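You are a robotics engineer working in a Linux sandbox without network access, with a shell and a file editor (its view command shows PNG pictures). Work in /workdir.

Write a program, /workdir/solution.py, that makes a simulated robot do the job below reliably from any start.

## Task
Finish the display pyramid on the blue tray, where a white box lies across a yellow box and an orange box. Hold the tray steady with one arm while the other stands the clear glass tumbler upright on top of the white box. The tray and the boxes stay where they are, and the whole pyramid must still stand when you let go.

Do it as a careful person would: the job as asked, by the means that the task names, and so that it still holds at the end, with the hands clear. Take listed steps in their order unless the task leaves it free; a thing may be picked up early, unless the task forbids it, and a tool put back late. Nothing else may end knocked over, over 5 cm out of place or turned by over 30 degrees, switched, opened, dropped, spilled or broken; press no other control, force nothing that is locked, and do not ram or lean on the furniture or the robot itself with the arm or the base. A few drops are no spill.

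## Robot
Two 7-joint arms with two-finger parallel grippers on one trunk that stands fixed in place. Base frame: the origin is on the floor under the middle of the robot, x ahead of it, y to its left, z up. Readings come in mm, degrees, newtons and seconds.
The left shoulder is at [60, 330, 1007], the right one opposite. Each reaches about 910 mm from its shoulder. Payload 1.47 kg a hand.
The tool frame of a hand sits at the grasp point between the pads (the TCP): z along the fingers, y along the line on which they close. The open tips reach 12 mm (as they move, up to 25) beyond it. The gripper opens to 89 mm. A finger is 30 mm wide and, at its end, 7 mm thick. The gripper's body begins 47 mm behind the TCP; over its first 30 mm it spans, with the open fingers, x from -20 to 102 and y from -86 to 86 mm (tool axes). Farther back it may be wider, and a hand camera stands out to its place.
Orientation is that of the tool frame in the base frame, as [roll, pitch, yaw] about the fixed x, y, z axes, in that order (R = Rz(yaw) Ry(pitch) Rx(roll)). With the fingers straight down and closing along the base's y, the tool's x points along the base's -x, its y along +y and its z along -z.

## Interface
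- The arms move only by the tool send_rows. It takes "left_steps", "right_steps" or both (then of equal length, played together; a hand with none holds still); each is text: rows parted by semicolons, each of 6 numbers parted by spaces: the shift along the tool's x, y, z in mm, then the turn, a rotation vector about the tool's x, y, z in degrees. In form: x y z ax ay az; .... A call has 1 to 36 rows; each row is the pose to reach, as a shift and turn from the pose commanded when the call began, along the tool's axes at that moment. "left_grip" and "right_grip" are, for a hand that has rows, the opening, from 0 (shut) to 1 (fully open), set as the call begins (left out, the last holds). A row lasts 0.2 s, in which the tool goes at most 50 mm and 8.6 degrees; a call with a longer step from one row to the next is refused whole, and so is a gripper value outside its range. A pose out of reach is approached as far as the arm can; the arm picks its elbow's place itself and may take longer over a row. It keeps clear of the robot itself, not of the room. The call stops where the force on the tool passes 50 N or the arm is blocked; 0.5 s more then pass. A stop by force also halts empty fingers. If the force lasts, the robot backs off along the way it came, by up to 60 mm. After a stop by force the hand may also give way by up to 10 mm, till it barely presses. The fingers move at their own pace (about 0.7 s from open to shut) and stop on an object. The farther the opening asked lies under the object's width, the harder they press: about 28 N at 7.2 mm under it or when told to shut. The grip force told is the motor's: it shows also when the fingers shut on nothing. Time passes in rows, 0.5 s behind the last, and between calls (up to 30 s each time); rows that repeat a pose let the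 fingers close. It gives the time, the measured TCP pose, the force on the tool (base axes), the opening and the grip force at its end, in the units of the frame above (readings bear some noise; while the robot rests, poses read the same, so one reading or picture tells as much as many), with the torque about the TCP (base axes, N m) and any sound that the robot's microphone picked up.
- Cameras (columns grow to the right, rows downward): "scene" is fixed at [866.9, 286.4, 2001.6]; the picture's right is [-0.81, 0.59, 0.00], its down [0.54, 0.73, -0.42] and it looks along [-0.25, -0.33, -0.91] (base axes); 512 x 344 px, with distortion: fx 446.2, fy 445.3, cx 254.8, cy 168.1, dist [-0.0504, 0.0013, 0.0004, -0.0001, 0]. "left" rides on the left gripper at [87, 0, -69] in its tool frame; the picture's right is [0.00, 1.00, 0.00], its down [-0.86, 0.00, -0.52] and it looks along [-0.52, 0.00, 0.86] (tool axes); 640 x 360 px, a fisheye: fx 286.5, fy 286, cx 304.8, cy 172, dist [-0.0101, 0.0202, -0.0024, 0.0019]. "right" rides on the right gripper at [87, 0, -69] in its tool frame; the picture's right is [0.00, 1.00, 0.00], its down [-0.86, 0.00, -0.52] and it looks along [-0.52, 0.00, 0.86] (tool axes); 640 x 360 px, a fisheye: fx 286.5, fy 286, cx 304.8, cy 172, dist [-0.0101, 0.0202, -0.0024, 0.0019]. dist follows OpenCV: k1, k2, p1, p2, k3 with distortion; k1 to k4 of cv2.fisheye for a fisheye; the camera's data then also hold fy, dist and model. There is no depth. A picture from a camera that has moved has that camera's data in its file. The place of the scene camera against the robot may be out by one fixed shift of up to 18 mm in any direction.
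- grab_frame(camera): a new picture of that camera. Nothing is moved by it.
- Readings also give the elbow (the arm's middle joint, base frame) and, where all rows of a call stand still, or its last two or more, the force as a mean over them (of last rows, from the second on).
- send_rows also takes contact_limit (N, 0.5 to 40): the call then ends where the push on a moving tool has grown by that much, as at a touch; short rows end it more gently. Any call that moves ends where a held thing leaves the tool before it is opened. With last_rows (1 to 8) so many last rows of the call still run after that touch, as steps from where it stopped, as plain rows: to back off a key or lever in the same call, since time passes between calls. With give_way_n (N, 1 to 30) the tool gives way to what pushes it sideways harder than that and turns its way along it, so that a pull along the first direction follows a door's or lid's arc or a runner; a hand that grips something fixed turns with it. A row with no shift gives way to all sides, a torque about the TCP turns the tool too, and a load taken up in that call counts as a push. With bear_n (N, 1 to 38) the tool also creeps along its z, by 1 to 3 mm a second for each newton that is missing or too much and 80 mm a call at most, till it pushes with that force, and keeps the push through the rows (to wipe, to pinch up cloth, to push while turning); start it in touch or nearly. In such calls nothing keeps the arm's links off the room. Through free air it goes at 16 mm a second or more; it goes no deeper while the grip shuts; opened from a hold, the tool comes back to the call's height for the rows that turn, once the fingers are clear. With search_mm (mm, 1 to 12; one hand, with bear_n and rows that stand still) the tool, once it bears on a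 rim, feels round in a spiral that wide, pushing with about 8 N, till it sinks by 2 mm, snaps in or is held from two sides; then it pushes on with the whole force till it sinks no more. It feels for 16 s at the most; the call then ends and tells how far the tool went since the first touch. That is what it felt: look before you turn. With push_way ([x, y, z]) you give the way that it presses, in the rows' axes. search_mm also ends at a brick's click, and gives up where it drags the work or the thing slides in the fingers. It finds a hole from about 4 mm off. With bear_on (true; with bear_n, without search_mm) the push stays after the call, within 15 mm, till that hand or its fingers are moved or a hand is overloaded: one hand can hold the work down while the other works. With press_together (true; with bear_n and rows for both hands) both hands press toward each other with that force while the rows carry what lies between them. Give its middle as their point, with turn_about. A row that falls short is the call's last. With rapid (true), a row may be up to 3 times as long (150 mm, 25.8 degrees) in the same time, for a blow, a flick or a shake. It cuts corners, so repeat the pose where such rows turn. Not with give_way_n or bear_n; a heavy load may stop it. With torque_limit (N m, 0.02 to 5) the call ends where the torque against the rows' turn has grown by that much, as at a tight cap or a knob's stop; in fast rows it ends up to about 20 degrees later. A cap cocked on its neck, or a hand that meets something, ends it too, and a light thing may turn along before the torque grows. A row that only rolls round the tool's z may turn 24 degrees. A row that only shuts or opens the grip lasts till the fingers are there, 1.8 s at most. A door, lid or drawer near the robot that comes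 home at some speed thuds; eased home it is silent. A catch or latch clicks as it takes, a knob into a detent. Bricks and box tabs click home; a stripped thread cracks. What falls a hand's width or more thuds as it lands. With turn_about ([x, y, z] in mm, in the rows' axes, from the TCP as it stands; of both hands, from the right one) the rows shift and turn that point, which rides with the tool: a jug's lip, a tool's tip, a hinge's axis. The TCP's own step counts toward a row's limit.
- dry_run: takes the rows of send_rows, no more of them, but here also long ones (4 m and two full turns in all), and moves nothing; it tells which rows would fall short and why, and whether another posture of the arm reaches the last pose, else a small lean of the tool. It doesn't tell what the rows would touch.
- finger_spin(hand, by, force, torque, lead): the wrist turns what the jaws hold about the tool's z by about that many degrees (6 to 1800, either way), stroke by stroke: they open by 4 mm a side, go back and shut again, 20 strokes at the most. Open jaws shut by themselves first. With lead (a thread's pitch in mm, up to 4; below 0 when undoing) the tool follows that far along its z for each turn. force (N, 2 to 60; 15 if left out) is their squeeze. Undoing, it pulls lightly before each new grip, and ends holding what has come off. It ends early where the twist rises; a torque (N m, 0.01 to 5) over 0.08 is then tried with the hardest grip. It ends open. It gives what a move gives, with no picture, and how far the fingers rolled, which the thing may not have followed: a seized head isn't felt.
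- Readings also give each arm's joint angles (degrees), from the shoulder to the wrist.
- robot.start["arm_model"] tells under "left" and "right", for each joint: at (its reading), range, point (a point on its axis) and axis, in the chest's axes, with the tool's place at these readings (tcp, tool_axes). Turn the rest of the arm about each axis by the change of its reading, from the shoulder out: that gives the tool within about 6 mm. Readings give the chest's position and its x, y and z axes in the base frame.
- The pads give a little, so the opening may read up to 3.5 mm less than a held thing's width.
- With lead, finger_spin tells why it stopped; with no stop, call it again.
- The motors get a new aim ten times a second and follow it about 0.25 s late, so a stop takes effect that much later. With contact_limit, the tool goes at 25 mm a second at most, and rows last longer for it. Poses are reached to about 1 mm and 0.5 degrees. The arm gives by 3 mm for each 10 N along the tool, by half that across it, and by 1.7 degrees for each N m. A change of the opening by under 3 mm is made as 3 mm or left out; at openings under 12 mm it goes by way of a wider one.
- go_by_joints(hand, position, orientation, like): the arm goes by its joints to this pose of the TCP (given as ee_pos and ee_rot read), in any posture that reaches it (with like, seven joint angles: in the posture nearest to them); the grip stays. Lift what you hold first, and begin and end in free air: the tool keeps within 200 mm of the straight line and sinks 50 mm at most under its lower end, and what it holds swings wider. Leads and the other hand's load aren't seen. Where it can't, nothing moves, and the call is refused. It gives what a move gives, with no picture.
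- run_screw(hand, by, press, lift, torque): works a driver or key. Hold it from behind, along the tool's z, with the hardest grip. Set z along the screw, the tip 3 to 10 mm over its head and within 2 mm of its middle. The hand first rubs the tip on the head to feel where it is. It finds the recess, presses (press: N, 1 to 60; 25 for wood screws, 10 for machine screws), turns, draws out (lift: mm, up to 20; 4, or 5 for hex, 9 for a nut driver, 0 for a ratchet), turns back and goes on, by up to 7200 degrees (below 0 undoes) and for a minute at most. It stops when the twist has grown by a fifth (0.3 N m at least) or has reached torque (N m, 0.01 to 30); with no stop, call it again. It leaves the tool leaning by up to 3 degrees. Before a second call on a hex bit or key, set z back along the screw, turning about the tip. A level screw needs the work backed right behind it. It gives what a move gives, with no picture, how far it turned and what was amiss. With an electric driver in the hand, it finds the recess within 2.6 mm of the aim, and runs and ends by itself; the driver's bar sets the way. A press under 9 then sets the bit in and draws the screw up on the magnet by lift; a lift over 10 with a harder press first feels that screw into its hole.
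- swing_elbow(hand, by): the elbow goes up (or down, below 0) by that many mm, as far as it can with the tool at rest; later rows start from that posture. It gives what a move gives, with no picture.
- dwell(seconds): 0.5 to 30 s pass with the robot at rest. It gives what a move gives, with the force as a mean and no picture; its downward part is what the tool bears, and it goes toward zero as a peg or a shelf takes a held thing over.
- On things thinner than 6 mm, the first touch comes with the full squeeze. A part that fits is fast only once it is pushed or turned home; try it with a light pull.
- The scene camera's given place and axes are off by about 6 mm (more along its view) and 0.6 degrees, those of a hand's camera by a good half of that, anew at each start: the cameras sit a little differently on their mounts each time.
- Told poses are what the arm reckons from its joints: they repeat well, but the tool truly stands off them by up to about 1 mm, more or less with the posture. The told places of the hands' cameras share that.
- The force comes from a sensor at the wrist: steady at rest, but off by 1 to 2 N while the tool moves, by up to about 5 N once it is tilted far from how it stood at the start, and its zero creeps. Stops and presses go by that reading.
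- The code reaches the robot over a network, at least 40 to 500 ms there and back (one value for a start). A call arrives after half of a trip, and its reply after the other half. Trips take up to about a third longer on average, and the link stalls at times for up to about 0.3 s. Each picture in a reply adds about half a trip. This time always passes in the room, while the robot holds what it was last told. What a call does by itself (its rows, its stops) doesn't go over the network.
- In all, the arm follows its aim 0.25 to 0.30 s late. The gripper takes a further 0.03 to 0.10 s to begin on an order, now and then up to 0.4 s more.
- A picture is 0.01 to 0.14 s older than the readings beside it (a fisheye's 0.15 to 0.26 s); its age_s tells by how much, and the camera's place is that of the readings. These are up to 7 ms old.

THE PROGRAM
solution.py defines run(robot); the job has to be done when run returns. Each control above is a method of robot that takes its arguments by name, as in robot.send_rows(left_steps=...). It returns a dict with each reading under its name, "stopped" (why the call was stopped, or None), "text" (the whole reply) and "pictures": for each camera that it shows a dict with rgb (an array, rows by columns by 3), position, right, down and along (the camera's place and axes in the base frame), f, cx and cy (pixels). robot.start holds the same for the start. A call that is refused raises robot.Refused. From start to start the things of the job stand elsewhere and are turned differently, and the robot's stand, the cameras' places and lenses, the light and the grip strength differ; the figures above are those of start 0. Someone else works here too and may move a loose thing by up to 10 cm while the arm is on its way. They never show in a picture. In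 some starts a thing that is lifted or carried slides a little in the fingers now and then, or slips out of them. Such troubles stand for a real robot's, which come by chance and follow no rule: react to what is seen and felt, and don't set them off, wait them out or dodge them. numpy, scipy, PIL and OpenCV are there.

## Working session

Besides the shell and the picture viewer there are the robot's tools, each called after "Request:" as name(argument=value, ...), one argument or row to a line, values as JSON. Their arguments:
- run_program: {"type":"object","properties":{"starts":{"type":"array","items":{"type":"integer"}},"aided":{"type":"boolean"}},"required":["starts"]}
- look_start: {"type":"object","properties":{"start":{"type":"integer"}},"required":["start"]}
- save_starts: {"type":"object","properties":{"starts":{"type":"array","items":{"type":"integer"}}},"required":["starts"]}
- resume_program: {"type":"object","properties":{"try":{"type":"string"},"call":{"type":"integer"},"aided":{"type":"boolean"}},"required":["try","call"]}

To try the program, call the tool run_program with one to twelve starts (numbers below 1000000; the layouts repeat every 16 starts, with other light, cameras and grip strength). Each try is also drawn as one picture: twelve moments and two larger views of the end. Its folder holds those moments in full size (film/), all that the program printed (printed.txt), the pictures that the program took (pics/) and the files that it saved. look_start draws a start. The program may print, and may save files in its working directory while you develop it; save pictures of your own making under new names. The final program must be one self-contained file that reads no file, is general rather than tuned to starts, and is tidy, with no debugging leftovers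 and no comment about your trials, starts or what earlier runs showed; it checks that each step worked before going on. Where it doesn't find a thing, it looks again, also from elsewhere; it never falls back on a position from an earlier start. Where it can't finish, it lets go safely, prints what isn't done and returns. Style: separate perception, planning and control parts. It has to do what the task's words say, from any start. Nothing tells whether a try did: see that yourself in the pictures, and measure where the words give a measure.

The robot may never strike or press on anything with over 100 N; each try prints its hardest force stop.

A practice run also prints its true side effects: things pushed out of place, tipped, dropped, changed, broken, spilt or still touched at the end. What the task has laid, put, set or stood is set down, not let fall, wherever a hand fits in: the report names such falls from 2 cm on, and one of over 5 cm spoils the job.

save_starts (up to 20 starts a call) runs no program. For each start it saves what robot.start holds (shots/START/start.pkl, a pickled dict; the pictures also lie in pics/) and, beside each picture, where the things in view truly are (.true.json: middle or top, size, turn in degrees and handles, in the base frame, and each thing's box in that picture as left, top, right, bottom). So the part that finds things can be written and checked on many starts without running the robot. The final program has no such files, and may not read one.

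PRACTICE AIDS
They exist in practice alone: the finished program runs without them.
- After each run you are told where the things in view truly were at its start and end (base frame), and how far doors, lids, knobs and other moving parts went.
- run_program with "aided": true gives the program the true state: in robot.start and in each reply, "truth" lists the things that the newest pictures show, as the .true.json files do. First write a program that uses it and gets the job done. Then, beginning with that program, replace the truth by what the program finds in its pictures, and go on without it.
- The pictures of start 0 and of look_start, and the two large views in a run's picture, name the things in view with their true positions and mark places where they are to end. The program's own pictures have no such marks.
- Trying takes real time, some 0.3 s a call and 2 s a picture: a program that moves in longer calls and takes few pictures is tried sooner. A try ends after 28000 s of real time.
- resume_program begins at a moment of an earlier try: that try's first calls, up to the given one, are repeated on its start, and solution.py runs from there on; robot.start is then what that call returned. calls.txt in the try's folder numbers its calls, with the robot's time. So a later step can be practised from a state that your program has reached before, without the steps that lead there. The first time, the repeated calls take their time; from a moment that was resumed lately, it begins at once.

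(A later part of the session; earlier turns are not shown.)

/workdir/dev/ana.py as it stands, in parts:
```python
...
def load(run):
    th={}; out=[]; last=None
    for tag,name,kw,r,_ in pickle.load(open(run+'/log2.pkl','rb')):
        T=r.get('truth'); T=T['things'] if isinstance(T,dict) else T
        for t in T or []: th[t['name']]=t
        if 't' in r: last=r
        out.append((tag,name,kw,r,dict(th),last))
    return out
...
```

Request:
run_program(
  starts=[8,12,16,17,18,19,20,21,22,23,25,26],
  aided=true,
)

```text
start 8: the program ran to its end; ended at 88 s after 51 calls; force stops 0; side effects: none; picture: runs/007_start8/film.png
truly, at the start (base frame, mm): stock tray middle [800.0, -150.0, 737.0], turned -90.0 degrees; tumbler middle [657.0, 164.0, 766.0], turned -92.0 degrees; valve box middle [800.0, -170.0, 741.0], turned 0.0 degrees; box of 30 mm screws middle [740.0, -80.0, 745.0], turned -90.0 degrees
truly, at the end (base frame, mm): stock tray middle [799.0, -149.0, 737.0], turned -90.0 degrees; tumbler middle [799.0, -169.0, 805.0], turned -121.0 degrees; valve box middle [800.0, -170.0, 741.0], turned 0.0 degrees; valve box lid middle [800.0, -174.0, 758.0], turned to -0.0 degrees (shut 0.0, open 170.0); box of 30 mm screws middle [739.0, -80.0, 745.0], turned -90.0 degrees; box of 40 mm screws middle [859.0, -79.0, 745.0], turned -90.0 degrees; paper bag middle [710.0, 450.0, 796.0]; lid middle [700.0, -600.0, 930.0], turned -90.0 degrees
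truly, parts that move: valve box lid turns from 0 (shut) to 170 (open) degrees: -0 at the start, -0 to -0 on the way, -0 at the end; kitchen scale tare button slides from 0 (shut) to 2 (open) mm: -0 at the start, -0 to -0 on the way, -0 at the end
Done: the glass stands upright on the white box, and both hands are clear.

start 12: the program ran to its end; ended at 141 s after 98 calls; force stops 0; side effects: none; picture: runs/007_start12/film.png
truly, at the start (base frame, mm): stock tray middle [750.0, -100.0, 737.0], turned -90.0 degrees; tumbler middle [570.0, 345.0, 766.0], turned -108.0 degrees; valve box middle [750.0, -120.0, 741.0], turned 0.0 degrees; box of 30 mm screws middle [690.0, -30.0, 745.0], turned -90.0 degrees; valve box lid middle [750.0, -123.0, 758.0], turned to -0.0 degrees (shut 0.0, open 170.0); paper bag middle [660.0, 500.0, 796.0]
truly, at the end (base frame, mm): stock tray middle [750.0, -100.0, 737.0], turned -90.0 degrees; tumbler middle [750.0, -120.0, 805.0], turned -133.0 degrees; valve box middle [750.0, -120.0, 741.0], turned 0.0 degrees; valve box lid middle [750.0, -123.0, 758.0], turned to -0.0 degrees (shut 0.0, open 170.0); box of 30 mm screws middle [690.0, -30.0, 745.0], turned -90.0 degrees; box of 40 mm screws middle [810.0, -30.0, 745.0], turned -90.0 degrees; paper bag middle [660.0, 500.0, 796.0]; lid middle [650.0, -550.0, 930.0], turned -90.0 degrees
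truly, parts that move: valve box lid turns from 0 (shut) to 170 (open) degrees: -0 at the start, -0 to -0 on the way, -0 at the end; kitchen scale tare button slides from 0 (shut) to 2 (open) mm: -0 at the start, -0 to -0 on the way, -0 at the end
Starting over: the glass has slid 24 mm down in the fingers
Done: the glass stands upright on the white box, and both hands are clear.

start 16: the program ran to its end; ended at 72 s after 48 calls; force stops 0; side effects: none; picture: runs/007_start16/film.png
truly, at the start (base frame, mm): stock tray middle [750.0, -200.0, 737.0], turned -90.0 degrees; tumbler middle [614.0, 130.0, 766.0], turned 81.0 degrees; valve box middle [750.0, -220.0, 741.0], turned 0.0 degrees; paper bag middle [660.0, 400.0, 796.0]
truly, at the end (base frame, mm): stock tray middle [750.0, -200.0, 737.0], turned -90.0 degrees; tumbler middle [750.0, -219.0, 805.0], turned 51.0 degrees; valve box middle [750.0, -220.0, 741.0], turned 0.0 degrees; valve box lid middle [750.0, -223.0, 758.0], turned to -0.0 degrees (shut 0.0, open 170.0); box of 30 mm screws middle [690.0, -130.0, 745.0], turned -90.0 degrees; box of 40 mm screws middle [810.0, -130.0, 745.0], turned -90.0 degrees; paper bag middle [660.0, 400.0, 796.0]; lid middle [650.0, -650.0, 930.0], turned -90.0 degrees
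truly, parts that move: valve box lid turns from 0 (shut) to 170 (open) degrees: -0 at the start, -0 to -0 on the way, -0 at the end; kitchen scale tare button slides from 0 (shut) to 2 (open) mm: -0 at the start, -0 to -0 on the way, -0 at the end
Done: the glass stands upright on the white box, and both hands are clear.

start 17: the program ran to its end; ended at 84 s after 49 calls; force stops 0; side effects: none; picture: runs/007_start17/film.png
truly, at the start (base frame, mm): stock tray middle [750.0, -150.0, 737.0], turned -90.0 degrees; tumbler middle [612.0, 134.0, 766.0], turned 129.0 degrees; valve box middle [750.0, -170.0, 741.0], turned 0.0 degrees; lid middle [650.0, -600.0, 930.0], turned -90.0 degrees; valve box lid middle [750.0, -173.0, 758.0], turned to -0.0 degrees (shut 0.0, open 170.0); box of 30 mm screws middle [690.0, -80.0, 745.0], turned -90.0 degrees; water bottle middle [650.0, -600.0, 826.0], turned -90.0 degrees
truly, at the end (base frame, mm): stock tray middle [750.0, -148.0, 737.0], turned -90.0 degrees; tumbler middle [750.0, -170.0, 805.0], turned 102.0 degrees; valve box middle [750.0, -170.0, 741.0], turned 0.0 degrees; valve box lid middle [750.0, -173.0, 758.0], turned to -0.0 degrees (shut 0.0, open 170.0); box of 30 mm screws middle [690.0, -78.0, 745.0], turned -90.0 degrees; box of 40 mm screws middle [810.0, -78.0, 745.0], turned -90.0 degrees; paper bag middle [660.0, 450.0, 796.0]; lid middle [650.0, -600.0, 930.0], turned -90.0 degrees
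truly, parts that move: valve box lid turns from 0 (shut) to 170 (open) degrees: -0 at the start, -0 to -0 on the way, -0 at the end; kitchen scale tare button slides from 0 (shut) to 2 (open) mm: -0 at the start, -0 to -0 on the way, -0 at the end
Done: the glass stands upright on the white box, and both hands are clear.

start 18: the program ran to its end; ended at 72 s after 51 calls; force stops 0; side effects: none; picture: runs/007_start18/film.png
truly, at the start (base frame, mm): stock tray middle [750.0, -150.0, 737.0], turned -90.0 degrees; tumbler middle [696.0, 193.0, 766.0], turned -64.0 degrees; valve box middle [750.0, -170.0, 741.0], turned 0.0 degrees; paper bag middle [660.0, 450.0, 796.0]; box of 30 mm screws middle [690.0, -80.0, 745.0], turned -90.0 degrees
truly, at the end (base frame, mm): stock tray middle [750.0, -149.0, 737.0], turned -90.0 degrees; tumbler middle [746.0, -170.0, 805.0], turned -90.0 degrees; valve box middle [750.0, -170.0, 741.0], turned 0.0 degrees; valve box lid middle [750.0, -173.0, 758.0], turned to -0.0 degrees (shut 0.0, open 170.0); box of 30 mm screws middle [690.0, -79.0, 745.0], turned -90.0 degrees; box of 40 mm screws middle [810.0, -79.0, 745.0], turned -90.0 degrees; paper bag middle [660.0, 450.0, 796.0]; lid middle [650.0, -600.0, 930.0], turned -90.0 degrees
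truly, parts that move: valve box lid turns from 0 (shut) to 170 (open) degrees: -0 at the start, -0 to -0 on the way, -0 at the end; kitchen scale tare button slides from 0 (shut) to 2 (open) mm: -0 at the start, -0 to -0 on the way, -0 at the end
Done: the glass stands upright on the white box, and both hands are clear.

start 19: the program ran to its end; ended at 81 s after 52 calls; force stops 0; side effects: none; picture: runs/007_start19/film.png
truly, at the start (base frame, mm): stock tray middle [750.0, -150.0, 737.0], turned -90.0 degrees; tumbler middle [624.0, 133.0, 766.0], turned 157.0 degrees; valve box middle [750.0, -170.0, 741.0], turned 0.0 degrees; paper bag middle [660.0, 450.0, 796.0]; kitchen scale tare button middle [824.0, 335.0, 739.0], slid to -0.0 (shut 0.0, open 2.0); box of 30 mm screws middle [690.0, -80.0, 745.0], turned -90.0 degrees; lid middle [650.0, -600.0, 930.0], turned -90.0 degrees; box of 40 mm screws middle [810.0, -80.0, 745.0], turned -90.0 degrees; valve box lid middle [750.0, -173.0, 758.0], turned to -0.0 degrees (shut 0.0, open 170.0); kitchen scale middle [910.0, 390.0, 729.0], turned -90.0 degrees; water bottle middle [650.0, -600.0, 826.0], turned -90.0 degrees
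truly, at the end (base frame, mm): stock tray middle [750.0, -149.0, 737.0], turned -90.0 degrees; tumbler middle [751.0, -170.0, 805.0], turned 137.0 degrees; valve box middle [750.0, -170.0, 741.0], turned 0.0 degrees; valve box lid middle [750.0, -173.0, 758.0], turned to -0.0 degrees (shut 0.0, open 170.0); box of 30 mm screws middle [690.0, -79.0, 745.0], turned -90.0 degrees; box of 40 mm screws middle [810.0, -79.0, 745.0], turned -90.0 degrees; paper bag middle [660.0, 450.0, 796.0]; lid middle [650.0, -600.0, 930.0], turned -90.0 degrees
truly, parts that move: kitchen scale tare button slides from 0 (shut) to 2 (open) mm: -0 at the start, -0 to -0 on the way, -0 at the end; valve box lid turns from 0 (shut) to 170 (open) degrees: -0 at the start, -0 to -0 on the way, -0 at the end
Done: the glass stands upright on the white box, and both hands are clear.

start 20: the program ran to its end; ended at 75 s after 47 calls; force stops 0; side effects: none; picture: runs/007_start20/film.png
truly, at the start (base frame, mm): stock tray middle [750.0, -150.0, 737.0], turned -90.0 degrees; tumbler middle [641.0, 100.0, 766.0], turned 102.0 degrees; valve box middle [750.0, -170.0, 741.0], turned 0.0 degrees; paper bag middle [660.0, 450.0, 796.0]; box of 30 mm screws middle [690.0, -80.0, 745.0], turned -90.0 degrees
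truly, at the end (base frame, mm): stock tray middle [750.0, -152.0, 737.0], turned -90.0 degrees; tumbler middle [748.0, -172.0, 805.0], turned 79.0 degrees; valve box middle [750.0, -172.0, 741.0], turned 1.0 degrees; valve box lid middle [750.0, -175.0, 758.0], turned to -0.0 degrees (shut 0.0, open 170.0); box of 30 mm screws middle [690.0, -82.0, 745.0], turned -90.0 degrees; box of 40 mm screws middle [810.0, -81.0, 745.0], turned -90.0 degrees; paper bag middle [660.0, 450.0, 796.0]; lid middle [650.0, -600.0, 930.0], turned -90.0 degrees
truly, parts that move: valve box lid turns from 0 (shut) to 170 (open) degrees: -0 at the start, -0 to -0 on the way, -0 at the end; kitchen scale tare button slides from 0 (shut) to 2 (open) mm: -0 at the start, -0 to -0 on the way, -0 at the end
Done: the glass stands upright on the white box, and both hands are clear.

start 21: the program ran to its end; ended at 84 s after 51 calls; force stops 0; side effects: none; picture: runs/007_start21/film.png
truly, at the start (base frame, mm): stock tray middle [750.0, -200.0, 737.0], turned -90.0 degrees; tumbler middle [589.0, 159.0, 766.0], turned -28.0 degrees; valve box middle [750.0, -220.0, 741.0], turned 0.0 degrees; lid middle [650.0, -650.0, 930.0], turned -90.0 degrees; water bottle middle [650.0, -650.0, 826.0], turned -90.0 degrees; paper bag middle [660.0, 400.0, 796.0]; box of 30 mm screws middle [690.0, -130.0, 745.0], turned -90.0 degrees
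truly, at the end (base frame, mm): stock tray middle [750.0, -201.0, 737.0], turned -90.0 degrees; tumbler middle [753.0, -226.0, 805.0], turned -65.0 degrees; valve box middle [752.0, -225.0, 741.0], turned 1.0 degrees; valve box lid middle [752.0, -228.0, 758.0], turned to -0.0 degrees (shut 0.0, open 170.0); box of 30 mm screws middle [690.0, -132.0, 745.0], turned -90.0 degrees; box of 40 mm screws middle [810.0, -131.0, 745.0], turned -90.0 degrees; paper bag middle [660.0, 400.0, 796.0]; lid middle [650.0, -650.0, 930.0], turned -90.0 degrees
truly, parts that move: valve box lid turns from 0 (shut) to 170 (open) degrees: -0 at the start, -0 to -0 on the way, -0 at the end; kitchen scale tare button slides from 0 (shut) to 2 (open) mm: -0 at the start, -0 to -0 on the way, -0 at the end
Done: the glass stands upright on the white box, and both hands are clear.

start 22: the program ran to its end; ended at 572 s after 266 calls; force stops 0; side effects: tumbler tipped; picture: runs/007_start22/film.png
truly, at the start (base frame, mm): stock tray middle [700.0, -150.0, 737.0], turned -90.0 degrees; tumbler middle [616.0, 142.0, 766.0], turned 47.0 degrees; valve box middle [700.0, -170.0, 741.0], turned 0.0 degrees; valve box lid middle [700.0, -173.0, 758.0], turned to -0.0 degrees (shut 0.0, open 170.0); lid middle [600.0, -600.0, 930.0], turned -90.0 degrees; box of 30 mm screws middle [640.0, -80.0, 745.0], turned -90.0 degrees; water bottle middle [600.0, -600.0, 826.0], turned -90.0 degrees; box of 40 mm screws middle [760.0, -80.0, 745.0], turned -90.0 degrees; paper bag middle [610.0, 450.0, 796.0]
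truly, at the end (base frame, mm): stock tray middle [700.0, -150.0, 737.0], turned -90.0 degrees; tumbler middle [573.0, 181.0, 758.0], turned 8.0 degrees; valve box middle [700.0, -170.0, 741.0], turned 0.0 degrees; valve box lid middle [700.0, -173.0, 758.0], turned to -0.0 degrees (shut 0.0, open 170.0); box of 30 mm screws middle [640.0, -80.0, 745.0], turned -90.0 degrees; box of 40 mm screws middle [760.0, -80.0, 745.0], turned -90.0 degrees; paper bag middle [610.0, 450.0, 796.0]; lid middle [600.0, -600.0, 930.0], turned -90.0 degrees
truly, parts that move: valve box lid turns from 0 (shut) to 170 (open) degrees: -0 at the start, -0 to -0 on the way, -0 at the end; kitchen scale tare button slides from 0 (shut) to 2 (open) mm: -0 at the start, -0 to -0 on the way, -0 at the end
Starting over: stopped in row 6 (right hand): the held thing left the tool; the commanded pose is now the measured one
Starting over: no upright glass was found
Starting over: no upright glass was found
Starting over: no upright glass was found
Starting over: no upright glass was found
Starting over: no upright glass was found
Starting over: no upright glass was found
Starting over: no upright glass was found
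Not done: the glass is not known to stand on the white box (no success in 8 attempts).

start 23: the program ran to its end; ended at 74 s after 49 calls; force stops 0; side effects: none; picture: runs/007_start23/film.png
truly, at the start (base frame, mm): stock tray middle [700.0, -150.0, 737.0], turned -90.0 degrees; tumbler middle [579.0, 156.0, 766.0], turned 175.0 degrees; valve box middle [700.0, -170.0, 741.0], turned 0.0 degrees; paper bag middle [610.0, 450.0, 796.0]; box of 30 mm screws middle [640.0, -80.0, 745.0], turned -90.0 degrees; valve box lid middle [700.0, -173.0, 758.0], turned to -0.0 degrees (shut 0.0, open 170.0); kitchen scale tare button middle [774.0, 335.0, 739.0], slid to -0.0 (shut 0.0, open 2.0); lid middle [600.0, -600.0, 930.0], turned -90.0 degrees
truly, at the end (base frame, mm): stock tray middle [700.0, -148.0, 737.0], turned -90.0 degrees; tumbler middle [700.0, -169.0, 805.0], turned 144.0 degrees; valve box middle [700.0, -169.0, 741.0], turned 0.0 degrees; valve box lid middle [700.0, -172.0, 758.0], turned to -0.0 degrees (shut 0.0, open 170.0); box of 30 mm screws middle [640.0, -78.0, 745.0], turned -90.0 degrees; paper bag middle [610.0, 450.0, 796.0]; box of 40 mm screws middle [760.0, -78.0, 745.0], turned -90.0 degrees; lid middle [600.0, -600.0, 930.0], turned -90.0 degrees
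truly, parts that move: valve box lid turns from 0 (shut) to 170 (open) degrees: -0 at the start, -0 to -0 on the way, -0 at the end; kitchen scale tare button slides from 0 (shut) to 2 (open) mm: -0 at the start, -0 to -0 on the way, -0 at the end; angle valve handle turns from 0 (shut) to 90 (open) degrees: 0 at the start, 0 to 0 on the way, 0 at the end; angle valve handle turns from 0 (shut) to 90 (open) degrees: 0 at the start, 0 to 0 on the way, 0 at the end
Done: the glass stands upright on the white box, and both hands are clear.

start 25: the program ran to its end; ended at 73 s after 50 calls; force stops 0; side effects: none; picture: runs/007_start25/film.png
truly, at the start (base frame, mm): stock tray middle [750.0, -150.0, 737.0], turned -90.0 degrees; tumbler middle [676.0, 198.0, 766.0], turned -145.0 degrees; valve box middle [750.0, -170.0, 741.0], turned 0.0 degrees; box of 30 mm screws middle [690.0, -80.0, 745.0], turned -90.0 degrees; valve box lid middle [750.0, -173.0, 758.0], turned to -0.0 degrees (shut 0.0, open 170.0)
truly, at the end (base frame, mm): stock tray middle [750.0, -150.0, 737.0], turned -90.0 degrees; tumbler middle [750.0, -169.0, 805.0], turned -173.0 degrees; valve box middle [750.0, -170.0, 741.0], turned 0.0 degrees; valve box lid middle [750.0, -173.0, 758.0], turned to -0.0 degrees (shut 0.0, open 170.0); box of 30 mm screws middle [690.0, -80.0, 745.0], turned -90.0 degrees; box of 40 mm screws middle [810.0, -80.0, 745.0], turned -90.0 degrees; paper bag middle [660.0, 450.0, 796.0]; lid middle [650.0, -600.0, 930.0], turned -90.0 degrees
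truly, parts that move: valve box lid turns from 0 (shut) to 170 (open) degrees: -0 at the start, -0 to -0 on the way, -0 at the end; kitchen scale tare button slides from 0 (shut) to 2 (open) mm: -0 at the start, -0 to -0 on the way, -0 at the end
Done: the glass stands upright on the white box, and both hands are clear.

start 26: the program ran to its end; ended at 87 s after 52 calls; force stops 0; side effects: none; picture: runs/007_start26/film.png
truly, at the start (base frame, mm): stock tray middle [700.0, -150.0, 737.0], turned -90.0 degrees; tumbler middle [563.0, 297.0, 766.0], turned 81.0 degrees; valve box middle [700.0, -170.0, 741.0], turned 0.0 degrees; box of 30 mm screws middle [640.0, -80.0, 745.0], turned -90.0 degrees; valve box lid middle [700.0, -173.0, 758.0], turned to -0.0 degrees (shut 0.0, open 170.0); paper bag middle [610.0, 450.0, 796.0]
truly, at the end (base frame, mm): stock tray middle [700.0, -151.0, 737.0], turned -90.0 degrees; tumbler middle [698.0, -170.0, 805.0], turned 50.0 degrees; valve box middle [700.0, -170.0, 741.0], turned 0.0 degrees; valve box lid middle [700.0, -173.0, 758.0], turned to -0.0 degrees (shut 0.0, open 170.0); box of 30 mm screws middle [640.0, -80.0, 745.0], turned -90.0 degrees; paper bag middle [610.0, 450.0, 796.0]; box of 40 mm screws middle [760.0, -80.0, 745.0], turned -90.0 degrees; lid middle [600.0, -600.0, 930.0], turned -90.0 degrees
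truly, parts that move: valve box lid turns from 0 (shut) to 170 (open) degrees: -0 at the start, -0 to -0 on the way, -0 at the end; kitchen scale tare button slides from 0 (shut) to 2 (open) mm: -0 at the start, -0 to -0 on the way, -0 at the end; angle valve handle turns from 0 (shut) to 90 (open) degrees: 0 at the start, 0 to 0 on the way, 0 at the end; angle valve handle turns from 0 (shut) to 90 (open) degrees: 0 at the start, 0 to 0 on the way, 0 at the end
Done: the glass stands upright on the white box, and both hands are clear.
```

```bash
cd /workdir && python3 dev/ana.py 007; python3 dev/ana.py f runs/007_start22 5 34; python3 dev/ana.py f runs/007_start21 8 60; python3 dev/ana.py f runs/007_start12 5 60
```

```text
007_start8 88s end [-1.  1. 64.] tray [-1.  1.  0.] | moved@approach [ 8. 77.  0.]
007_start12 141s end [ 0.  0. 64.] tray [0. 0. 0.] | slid@carry_over_box [  7.4 -22.3   2. ]; moved@approach [58. 41.  0.]
     > Starting over: the glass has slid 24 mm down in the fingers
007_start16 72s end [ 0.  1. 64.] tray [0. 0. 0.] | 
007_start17 84s end [ 0.  0. 64.] tray [0. 2. 0.] | 
007_start18 72s end [-4.  0. 64.] tray [0. 1. 0.] | moved@approach [ 60. -58.   0.]; slid@carry_over_box [ 2.4 -0.9  1. ]; slid@carry_over_box [-2.  -2.3  4. ]
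007_start19 81s end [ 1.  0. 64.] tray [0. 1. 0.] | moved@approach [ 66. -10.   0.]
007_start20 75s end [-2.  0. 64.] tray [ 0. -2.  0.] | 
007_start21 84s end [ 1. -1. 64.] tray [ 0. -1.  0.] | 
007_start22 572s end [-127.  351.   17.] tray [0. 0. 0.] | moved@approach [-47. -20.   0.]; LOST@carry_over_box from z787.0 to [573. 181. 758.] tilt 87
     > Starting over: stopped in row 6 (right hand): the held thing left the tool; the commanded pose is now the measured one
     > Starting over: no upright glass was found
     > Starting over: no upright glass was found
     > Starting over: no upright glass was found
     > Starting over: no upright glass was found
     > Starting over: no upright glass was found
     > Starting over: no upright glass was found
     > Starting over: no upright glass was found
     > Not done: the glass is not known to stand on the white box (no success in 8 attempts).
007_start23 74s end [ 0.  0. 64.] tray [0. 2. 0.] | 
007_start25 73s end [ 0.  1. 64.] tray [0. 0. 0.] | 
007_start26 86s end [-2.  0. 64.] tray [ 0. -1.  0.] | moved@approach [  -1. -100.    0.]
5 13.1 survey_tray/move r [617.7, -168.2, 1009.5] Fz -0.08 w 88.8 T [616.0, 142.0, 766.0] 0  
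8 17.9 pick_up/approach/move r [562.8, 101.0, 932.3] Fz -0.27 w 88.8 T [616.0, 142.0, 766.0] 0  
10 20.6 pick_up/approach/move r [578.7, 110.1, 846.3] Fz -0.12 w 88.8 T [569.0, 122.0, 766.0] 0  
12 22.9 pick_up/approach/move r [531.4, 89.3, 846.8] Fz -0.1 w 88.8 T [569.0, 122.0, 766.0] 0  
14 27.6 pick_up/move r [568.2, 121.1, 791.3] Fz -0.12 w 88.8 T [569.0, 122.0, 766.0] 0  
16 30.2 pick_up/set_grip r [568.1, 121.1, 791.4] Fz 0.05 w 78.4 T [569.0, 122.0, 766.0] 0  
18 33.1 pick_up/carry/move r [567.8, 121.6, 811.5] Fz -3.07 w 78.4 T [569.0, 122.0, 786.0] 0  
21 36.2 carry_over_box/carry/move r [582.6, 89.0, 812.6] Fz -2.83 w 78.4 T [584.0, 90.0, 787.0] 0  
24 39.4 carry_over_box/carry/move r [582.0, 89.6, 861.0] Fz -0.09 w 66.8 T [573.0, 181.0, 758.0] 87 (right hand): the held thing left the tool; the comma 
25 41.4 free_hands/set_grip r [581.9, 89.6, 861.0] Fz -0.23 w 88.8 T [573.0, 181.0, 758.0] 87  
26 43.8 free_hands r [558.5, 70.8, 920.9] Fz -0.34 w 88.8 T [573.0, 181.0, 758.0] 87  
27 45.5 free_hands/rise_to/move r [558.6, 70.9, 949.7] Fz -0.21 w 88.8 T [573.0, 181.0, 758.0] 87  
28 48.7 free_hands/move r [616.8, -173.5, 1004.1] Fz -0.28 w 88.8 T [573.0, 181.0, 758.0] 87  
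29 50.3 survey_tray/move r [616.7, -173.5, 1004.2] Fz -0.41 w 88.8 T [573.0, 181.0, 758.0] 87  
34 56.4 locate_glass/move r [499.7, 23.9, 1019.5] Fz -0.24 w 88.8 T [573.0, 181.0, 758.0] 87  
8 16.7 pick_up/approach/move r [536.5, 110.7, 934.3] Fz -0.03 w 88.8 T [589.0, 159.0, 766.0] 0  
10 19.1 pick_up/approach/move r [553.1, 125.4, 849.3] Fz 0.22 w 88.8 T [589.0, 159.0, 766.0] 0  
12 23.6 pick_up/move r [588.6, 158.3, 794.2] Fz 0.09 w 88.8 T [589.0, 159.0, 766.0] 0  
14 25.7 pick_up/move r [589.0, 157.9, 792.1] Fz 0.09 w 88.8 T [589.0, 159.0, 766.0] 0  
15 27.4 pick_up/set_grip r [588.9, 158.0, 792.2] Fz 0.26 w 78.5 T [589.0, 159.0, 766.0] 0  
17 29.9 pick_up/carry/move r [589.3, 157.8, 812.0] Fz -2.73 w 78.5 T [589.0, 158.0, 786.0] 1  
20 33.6 carry_over_box/carry/move r [641.3, 36.0, 814.8] Fz -2.81 w 78.0 T [642.0, 36.0, 788.0] 1  
23 36.7 carry_over_box/carry/move r [640.3, 34.9, 862.6] Fz -3.08 w 78.0 T [642.0, 36.0, 836.0] 1  
26 41.6 carry_over_box/carry/move r [748.8, -220.8, 863.0] Fz -2.8 w 78.0 T [750.0, -221.0, 836.0] 1  
29 44.3 over_box/hover_over_box/carry/move r [749.8, -221.4, 846.9] Fz -2.54 w 78.0 T [751.0, -221.0, 820.0] 1  
31 49.8 hold_tray/move l [642.6, -24.4, 892.2] Fz 0.26 w 30.8 T [751.0, -221.0, 820.0] 1  
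33 52.2 hold_tray/move l [668.0, -23.3, 801.4] Fz 0.32 w 30.8 T [751.0, -221.0, 820.0] 1  
34 55.0 hold_tray/move l [668.0, -23.4, 761.0] Fz 0.24 w 30.8 T [751.0, -221.0, 820.0] 1  
35 56.9 hold_tray/set_grip l [667.7, -23.1, 760.9] Fz 0.63 w 3.2 T [751.0, -221.0, 820.0] 1  
38 59.4 d_on_box/hover_over_box/carry/move r [751.7, -225.7, 847.9] Fz -2.84 w 78.0 T [753.0, -226.0, 821.0] 1  
40 62.6 stand_on_box/lower_onto r [752.2, -225.7, 831.7] Fz -2.1 w 78.0 T [753.0, -226.0, 805.0] 1 (right hand): the force on the tool changed by as muc 
41 63.9 nd_on_box/lower_onto/press_lightly r [752.3, -225.7, 831.6] Fz -1.1 w 78.0 T [754.0, -226.0, 805.0] 1  
43 66.3 stand_on_box/release/set_grip r [752.3, -225.7, 831.6] Fz -0.14 w 88.8 T [753.0, -226.0, 805.0] 0  
44 68.8 stand_on_box/release/move r [704.5, -232.6, 886.2] Fz -0.04 w 88.8 T [753.0, -226.0, 805.0] 0  
45 70.5 stand_on_box/move r [679.8, -236.4, 946.0] Fz -0.3 w 88.8 T [753.0, -226.0, 805.0] 0  
46 72.5 let_go_of_tray/set_grip l [667.5, -23.2, 760.8] Fz 0.35 w 30.8 T [753.0, -226.0, 805.0] 0  
47 74.4 let_go_of_tray/move l [667.2, -22.8, 821.2] Fz 0.17 w 30.8 T [753.0, -226.0, 805.0] 0  
48 76.5 let_go_of_tray/park/rise_to/move l [666.6, -23.4, 951.9] Fz 0.15 w 30.8 T [753.0, -226.0, 805.0] 0  
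49 81.7 let_go_of_tray/park/move l [390.6, 419.9, 1072.4] Fz 0.37 w 88.8 T [753.0, -226.0, 805.0] 0  
51 84.0 check_pyramid/move r [657.3, -240.4, 1040.9] Fz -0.52 w 88.8 T [753.0, -226.0, 805.0] 0  
7 15.1 pick_up/approach/move r [527.8, 285.9, 933.1] Fz -0.51 w 88.8 T [570.0, 345.0, 766.0] 0  
9 17.2 pick_up/approach/move r [540.2, 304.9, 847.7] Fz -0.29 w 88.8 T [570.0, 345.0, 766.0] 0  
11 21.5 pick_up/move r [569.3, 344.2, 792.3] Fz -0.4 w 88.8 T [570.0, 345.0, 766.0] 0  
13 23.8 pick_up/set_grip r [568.9, 344.6, 792.6] Fz -0.18 w 78.8 T [569.0, 345.0, 766.0] 0  
15 26.1 pick_up/carry/move r [569.9, 343.6, 811.9] Fz -3.14 w 78.8 T [571.0, 345.0, 785.0] 0  
18 30.3 carry_over_box/carry/move r [648.5, 137.4, 816.2] Fz 2.09 w 78.4 T [655.0, 144.0, 767.0] 2  
22 32.9 ee_hands/put_glass_down/lower_onto r [648.4, 137.4, 816.1] Fz 1.2 w 78.4 T [655.0, 144.0, 767.0] 2 (right hand): the force on the tool changed by as muc 
23 34.2 lass_down/lower_onto/press_lightly r [648.6, 137.0, 816.1] Fz 0.73 w 78.4 T [655.0, 143.0, 767.0] 2  
24 35.5 lass_down/lower_onto/press_lightly r [648.6, 137.1, 816.1] Fz 0.09 w 78.4 T [655.0, 143.0, 767.0] 2  
25 36.7 lass_down/lower_onto/press_lightly r [648.5, 137.2, 816.1] Fz 1.49 w 78.4 T [655.0, 143.0, 767.0] 1  
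26 38.0 lass_down/lower_onto/press_lightly r [648.5, 137.2, 816.1] Fz 2.39 w 78.4 T [655.0, 143.0, 767.0] 1  
27 39.3 ee_hands/put_glass_down/lower_onto r [648.3, 137.4, 815.9] Fz 1.3 w 78.4 T [655.0, 144.0, 767.0] 1 (right hand): the force on the tool changed by as muc 
28 40.5 lass_down/lower_onto/press_lightly r [648.4, 137.4, 816.0] Fz 0.33 w 78.4 T [655.0, 144.0, 767.0] 1  
29 41.8 lass_down/lower_onto/press_lightly r [648.4, 137.4, 816.0] Fz -0.12 w 78.4 T [655.0, 144.0, 767.0] 1  
30 43.1 lass_down/lower_onto/press_lightly r [648.3, 137.5, 815.9] Fz 1.34 w 78.4 T [655.0, 144.0, 767.0] 1  
31 44.4 lass_down/lower_onto/press_lightly r [648.3, 137.5, 815.9] Fz 2.28 w 78.4 T [655.0, 144.0, 767.0] 1  
32 45.7 ee_hands/put_glass_down/lower_onto r [648.3, 137.5, 815.9] Fz 1.4 w 78.4 T [655.0, 144.0, 767.0] 1 (right hand): the force on the tool changed by as muc 
33 47.0 lass_down/lower_onto/press_lightly r [648.7, 137.1, 816.0] Fz 0.75 w 78.4 T [655.0, 143.0, 767.0] 1  
34 48.3 lass_down/lower_onto/press_lightly r [648.8, 137.0, 816.0] Fz 0.43 w 78.4 T [655.0, 143.0, 767.0] 1  
35 49.5 lass_down/lower_onto/press_lightly r [648.7, 137.1, 815.9] Fz 1.82 w 78.4 T [655.0, 143.0, 767.0] 1  
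36 50.8 lass_down/lower_onto/press_lightly r [648.6, 137.1, 815.9] Fz 2.54 w 78.4 T [655.0, 143.0, 767.0] 1  
37 52.2 ee_hands/put_glass_down/lower_onto r [648.6, 136.6, 815.9] Fz -0.7 w 78.4 T [655.0, 143.0, 767.0] 1 (right hand): the force on the tool changed by as muc 
38 53.5 lass_down/lower_onto/press_lightly r [648.9, 136.3, 816.0] Fz -0.27 w 78.4 T [655.0, 142.0, 767.0] 2  
39 54.7 lass_down/lower_onto/press_lightly r [648.8, 136.3, 816.0] Fz 0.04 w 78.4 T [655.0, 142.0, 767.0] 1  
40 56.0 lass_down/lower_onto/press_lightly r [648.8, 136.3, 816.0] Fz 1.58 w 78.4 T [655.0, 142.0, 767.0] 1  
41 57.2 lass_down/lower_onto/press_lightly r [648.8, 136.3, 816.0] Fz 2.35 w 78.4 T [655.0, 142.0, 767.0] 1  
42 58.6 ee_hands/put_glass_down/lower_onto r [648.6, 136.4, 815.5] Fz -0.2 w 78.4 T [655.0, 142.0, 767.0] 1 (right hand): the force on the tool changed by as muc 
43 59.8 lass_down/lower_onto/press_lightly r [649.0, 135.8, 815.3] Fz -0.7 w 78.4 T [655.0, 142.0, 766.0] 1  
44 61.1 lass_down/lower_onto/press_lightly r [649.0, 135.8, 815.3] Fz -0.49 w 78.4 T [655.0, 142.0, 766.0] 1  
45 62.4 lass_down/lower_onto/press_lightly r [648.9, 135.9, 815.3] Fz 1.14 w 78.4 T [655.0, 142.0, 766.0] 1  
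46 63.6 lass_down/lower_onto/press_lightly r [648.9, 135.9, 815.3] Fz 2.41 w 78.4 T [655.0, 142.0, 766.0] 1  
47 66.1 free_hands/set_grip r [648.5, 135.7, 815.2] Fz -0.33 w 88.8 T [655.0, 142.0, 766.0] 0  
48 68.4 free_hands r [626.1, 117.1, 873.5] Fz -0.5 w 88.8 T [655.0, 142.0, 766.0] 0  
49 70.1 free_hands/rise_to/move r [625.5, 117.8, 950.6] Fz -0.32 w 88.8 T [655.0, 142.0, 766.0] 0  
50 73.2 free_hands/move r [667.5, -128.6, 1005.9] Fz 0.11 w 88.8 T [655.0, 142.0, 766.0] 0  
51 74.6 survey_tray/move r [668.1, -127.8, 1005.0] Fz -0.04 w 88.8 T [655.0, 142.0, 766.0] 0  
54 78.4 pick_up/approach/move r [583.0, 99.2, 932.9] Fz -0.48 w 88.8 T [655.0, 142.0, 766.0] 0  
56 80.6 pick_up/approach/move r [617.1, 111.1, 846.6] Fz -0.32 w 88.8 T [713.0, 183.0, 766.0] 0  
58 82.6 pick_up/approach/move r [673.9, 152.3, 847.3] Fz -0.43 w 88.8 T [713.0, 183.0, 766.0] 0  
60 86.9 pick_up/move r [713.4, 182.2, 791.8] Fz -0.36 w 88.8 T [713.0, 183.0, 766.0] 0  
```

View /workdir/runs/007_start22/film.png

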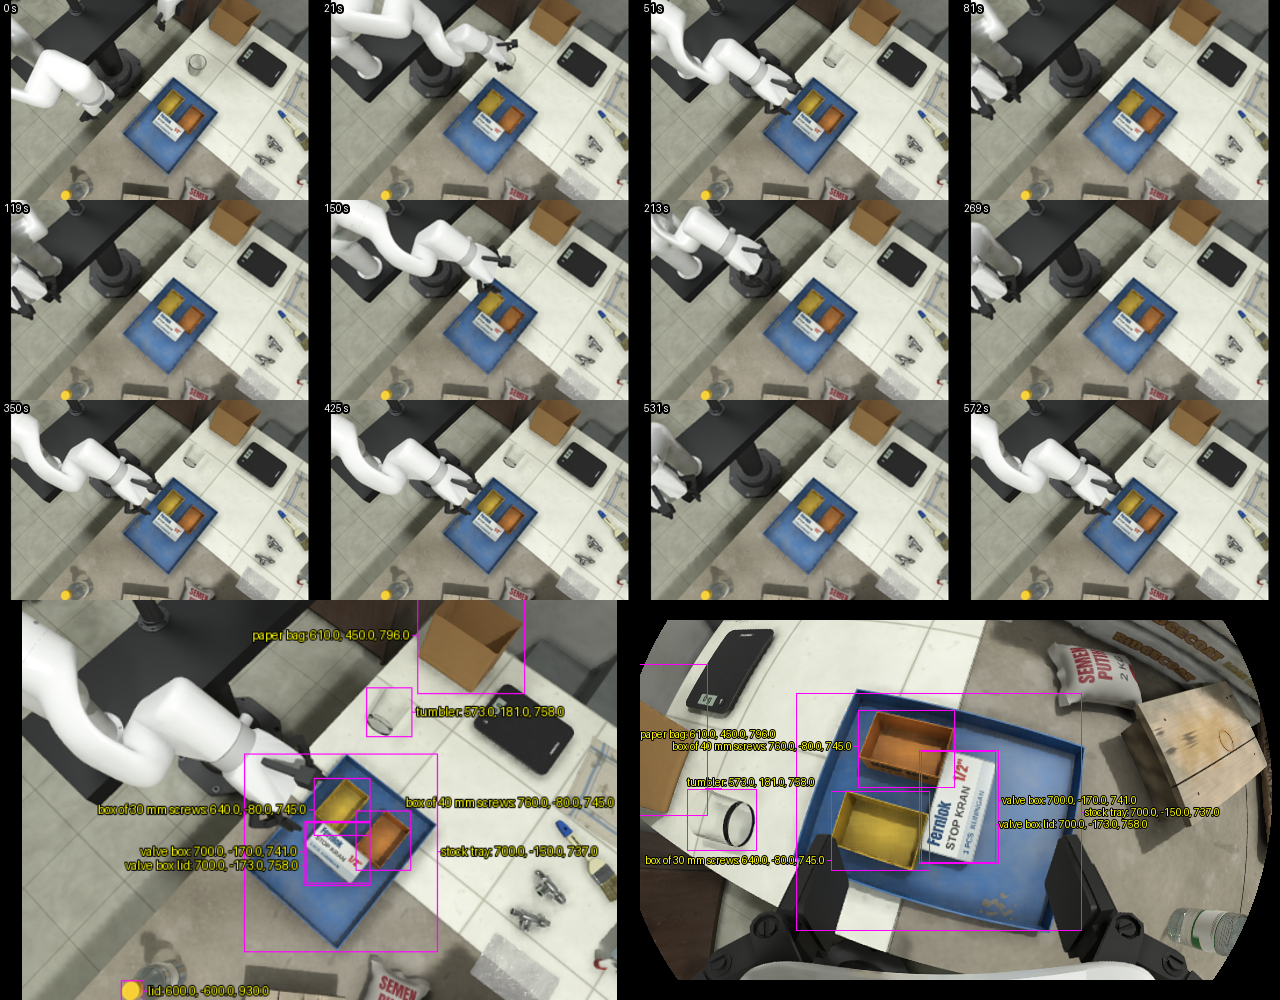

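```bash
cd /workdir && python3 - <<'EOF'
import sys; sys.path.insert(0,'dev')
from ana import *
for i,(tag,name,kw,r,th,last) in enumerate(load('runs/007_start21')):
    if 24<=i<=50 and 't' in r: print(i,r['t'],tag[-30:],th['stock tray']['centre'],th['stock tray'].get('turn'),th['valve box']['centre'],r['left_ee_pos'],r['left_force'],r['left_width'])
L=load('runs/007_start22')
print(L[24][2]); print(L[24][3]['text']); print(L[24][4]['tumbler'])
EOF
ls runs/007_start22/pics | head -30
```

```text
26 41.6 carry_over_box/carry/move [750.0, -200.0, 737.0] None [750.0, -220.0, 741.0] [390.2, 419.9, 1069.4] [-0.2, 0.2, 0.1] 88.8
29 44.3 _box/hover_over_box/carry/move [750.0, -200.0, 737.0] None [750.0, -220.0, 741.0] [390.1, 419.9, 1069.4] [-0.1, 0.2, 0.3] 88.8
31 49.8 hold_tray/move [750.0, -200.0, 737.0] None [750.0, -220.0, 741.0] [642.6, -24.4, 892.2] [0.1, 0.1, 0.3] 30.8
33 52.2 hold_tray/move [750.0, -200.0, 737.0] None [750.0, -220.0, 741.0] [668.0, -23.3, 801.4] [-0.1, 0.1, 0.4] 30.8
34 55.0 hold_tray/move [750.0, -200.0, 737.0] None [750.0, -220.0, 741.0] [668.0, -23.4, 761.0] [0.1, 0.0, 0.2] 30.8
35 56.9 hold_tray/set_grip [750.0, -201.0, 737.0] None [752.0, -225.0, 741.0] [667.7, -23.1, 760.9] [0.6, 1.1, 0.8] 3.2
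38 59.4 _box/hover_over_box/carry/move [750.0, -201.0, 737.0] None [752.0, -225.0, 741.0] [667.5, -23.1, 760.8] [0.0, 0.7, 0.6] 2.8
40 62.6 stand_on_box/lower_onto [750.0, -201.0, 737.0] None [752.0, -225.0, 741.0] [667.5, -23.1, 760.8] [-0.4, 0.6, 0.3] 2.8
41 63.9 n_box/lower_onto/press_lightly [750.0, -201.0, 737.0] None [752.0, -225.0, 741.0] [667.5, -23.1, 760.8] [-0.2, 0.6, 0.4] 2.8
43 66.3 stand_on_box/release/set_grip [750.0, -201.0, 737.0] None [752.0, -225.0, 741.0] [667.5, -23.2, 760.8] [-0.1, 0.7, 0.5] 2.8
44 68.8 stand_on_box/release/move [750.0, -201.0, 737.0] None [752.0, -225.0, 741.0] [667.5, -23.2, 760.8] [0.0, 0.5, 0.5] 2.8
45 70.5 stand_on_box/move [750.0, -201.0, 737.0] None [752.0, -225.0, 741.0] [667.5, -23.2, 760.8] [-0.2, 0.8, 0.2] 2.8
46 72.5 let_go_of_tray/set_grip [750.0, -201.0, 737.0] None [752.0, -225.0, 741.0] [667.5, -23.2, 760.8] [0.1, -0.1, 0.4] 30.8
47 74.4 let_go_of_tray/move [750.0, -201.0, 737.0] None [752.0, -225.0, 741.0] [667.2, -22.8, 821.2] [-0.1, -0.1, 0.1] 30.8
48 76.5 t_go_of_tray/park/rise_to/move [750.0, -201.0, 737.0] None [752.0, -225.0, 741.0] [666.6, -23.4, 951.9] [-0.1, -0.1, 0.0] 30.8
49 81.7 let_go_of_tray/park/move [750.0, -201.0, 737.0] None [752.0, -225.0, 741.0] [390.6, 419.9, 1072.4] [0.2, 0.2, 0.4] 88.8
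{'right_steps': '4.99 -0.02 -4.94 -0.01 -0.01 -0.01; 17.03 -0.07 -16.88 -0.03 -0.05 -0.02; 29.07 -0.13 -28.82 -0.05 -0.09 -0.04; 34.06 -0.15 -33.76 -0.05 -0.10 -0.05; 34.06 -0.15 -33.76 -0.05 -0.10 -0.05; 34.06 -0.15 -33.76 -0.05 -0.10 -0.05'}
t: 39.4
left_ee_pos: [390.4, 419.9, 1074.7]
left_ee_rot: [179.9, -25.0, 15.2]
left_force: [-0.6, -0.3, -0.4]
left_mean force: [-0.37, -0.35, -0.28]
left_wrist_torque: [0.05, -0.11, 0.01]
left_width: 88.8
left_gripper_force: 0.0
left_joint angles: [-15.0, -47.6, -0.2, 146.6, -0.1, 56.0, 0.0]
left_elbow: [-115.0, 283.0, 1243.0]
right_ee_pos: [582.0, 89.6, 861.0]
right_ee_rot: [179.5, -45.1, 39.2]
right_force: [-0.1, 0.0, 0.3]
right_mean force: [-0.03, -0.24, -0.09]
right_wrist_torque: [0.01, 0.03, -0.01]
right_width: 66.8
right_gripper_force: 0.0
right_joint angles: [40.3, 30.9, -2.8, 117.4, -6.0, -13.4, 6.0]
right_elbow: [211.1, -206.0, 1231.8]
right joints allow a turn about the tool's z of: [330.0, -320.0]
chest position: [0.1, 0.1, 1007.1]
chest axes: [[1.0, 0.0, 0.0001], [0.0, 1.0, -0.0001], [-0.0001, 0.0001, 1.0]]
stopped in row 6 (right hand): the held thing left the tool; the commanded pose is now the measured one
{'name': 'tumbler', 'centre': [573.0, 181.0, 758.0], 'size': [80.0, 78.0, 92.0], 'yaw': 8.0, 'tilt': 87, 'foot_top_z': [701.0, 815.0]}
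000_left.json
000_left.png
000_right.json
000_right.png
000_scene.json
000_scene.png
008_right.json
008_right.png
009_scene.json
009_scene.png
011_right.json
011_right.png
014_right.json
014_right.png
016_right.json
016_right.png
019_right.json
019_right.png
021_right.json
021_right.png
024_right.json
024_right.png
025_right.json
025_right.png
027_right.json
027_right.png
028_right.json
028_right.png
037_right.json
037_right.png
```

```bash
cd /workdir && python3 - <<'EOF'
import sys; sys.path.insert(0,'dev')
from ana import *
from PIL import Image, ImageDraw
L=load('runs/007_start22')
ims=[]
for i,(tag,name,kw,r,th,last) in enumerate(L):
    if name=='grab_frame' and 24<i<62:
        c=kw['camera']; im=Image.fromarray(np.asarray(r['pictures'][c]['rgb'],np.uint8)); ImageDraw.Draw(im).text((5,5),f'{i} {c}',fill=(255,255,0)); ims.append(im)
print(len(ims))
W=Image.new('RGB',(1920,360*((len(ims)+2)//3)))
for k,im in enumerate(ims): W.paste(im,(640*(k%3),360*(k//3)))
W.save('dev/lying22.png')
EOF
```

```text
17
```

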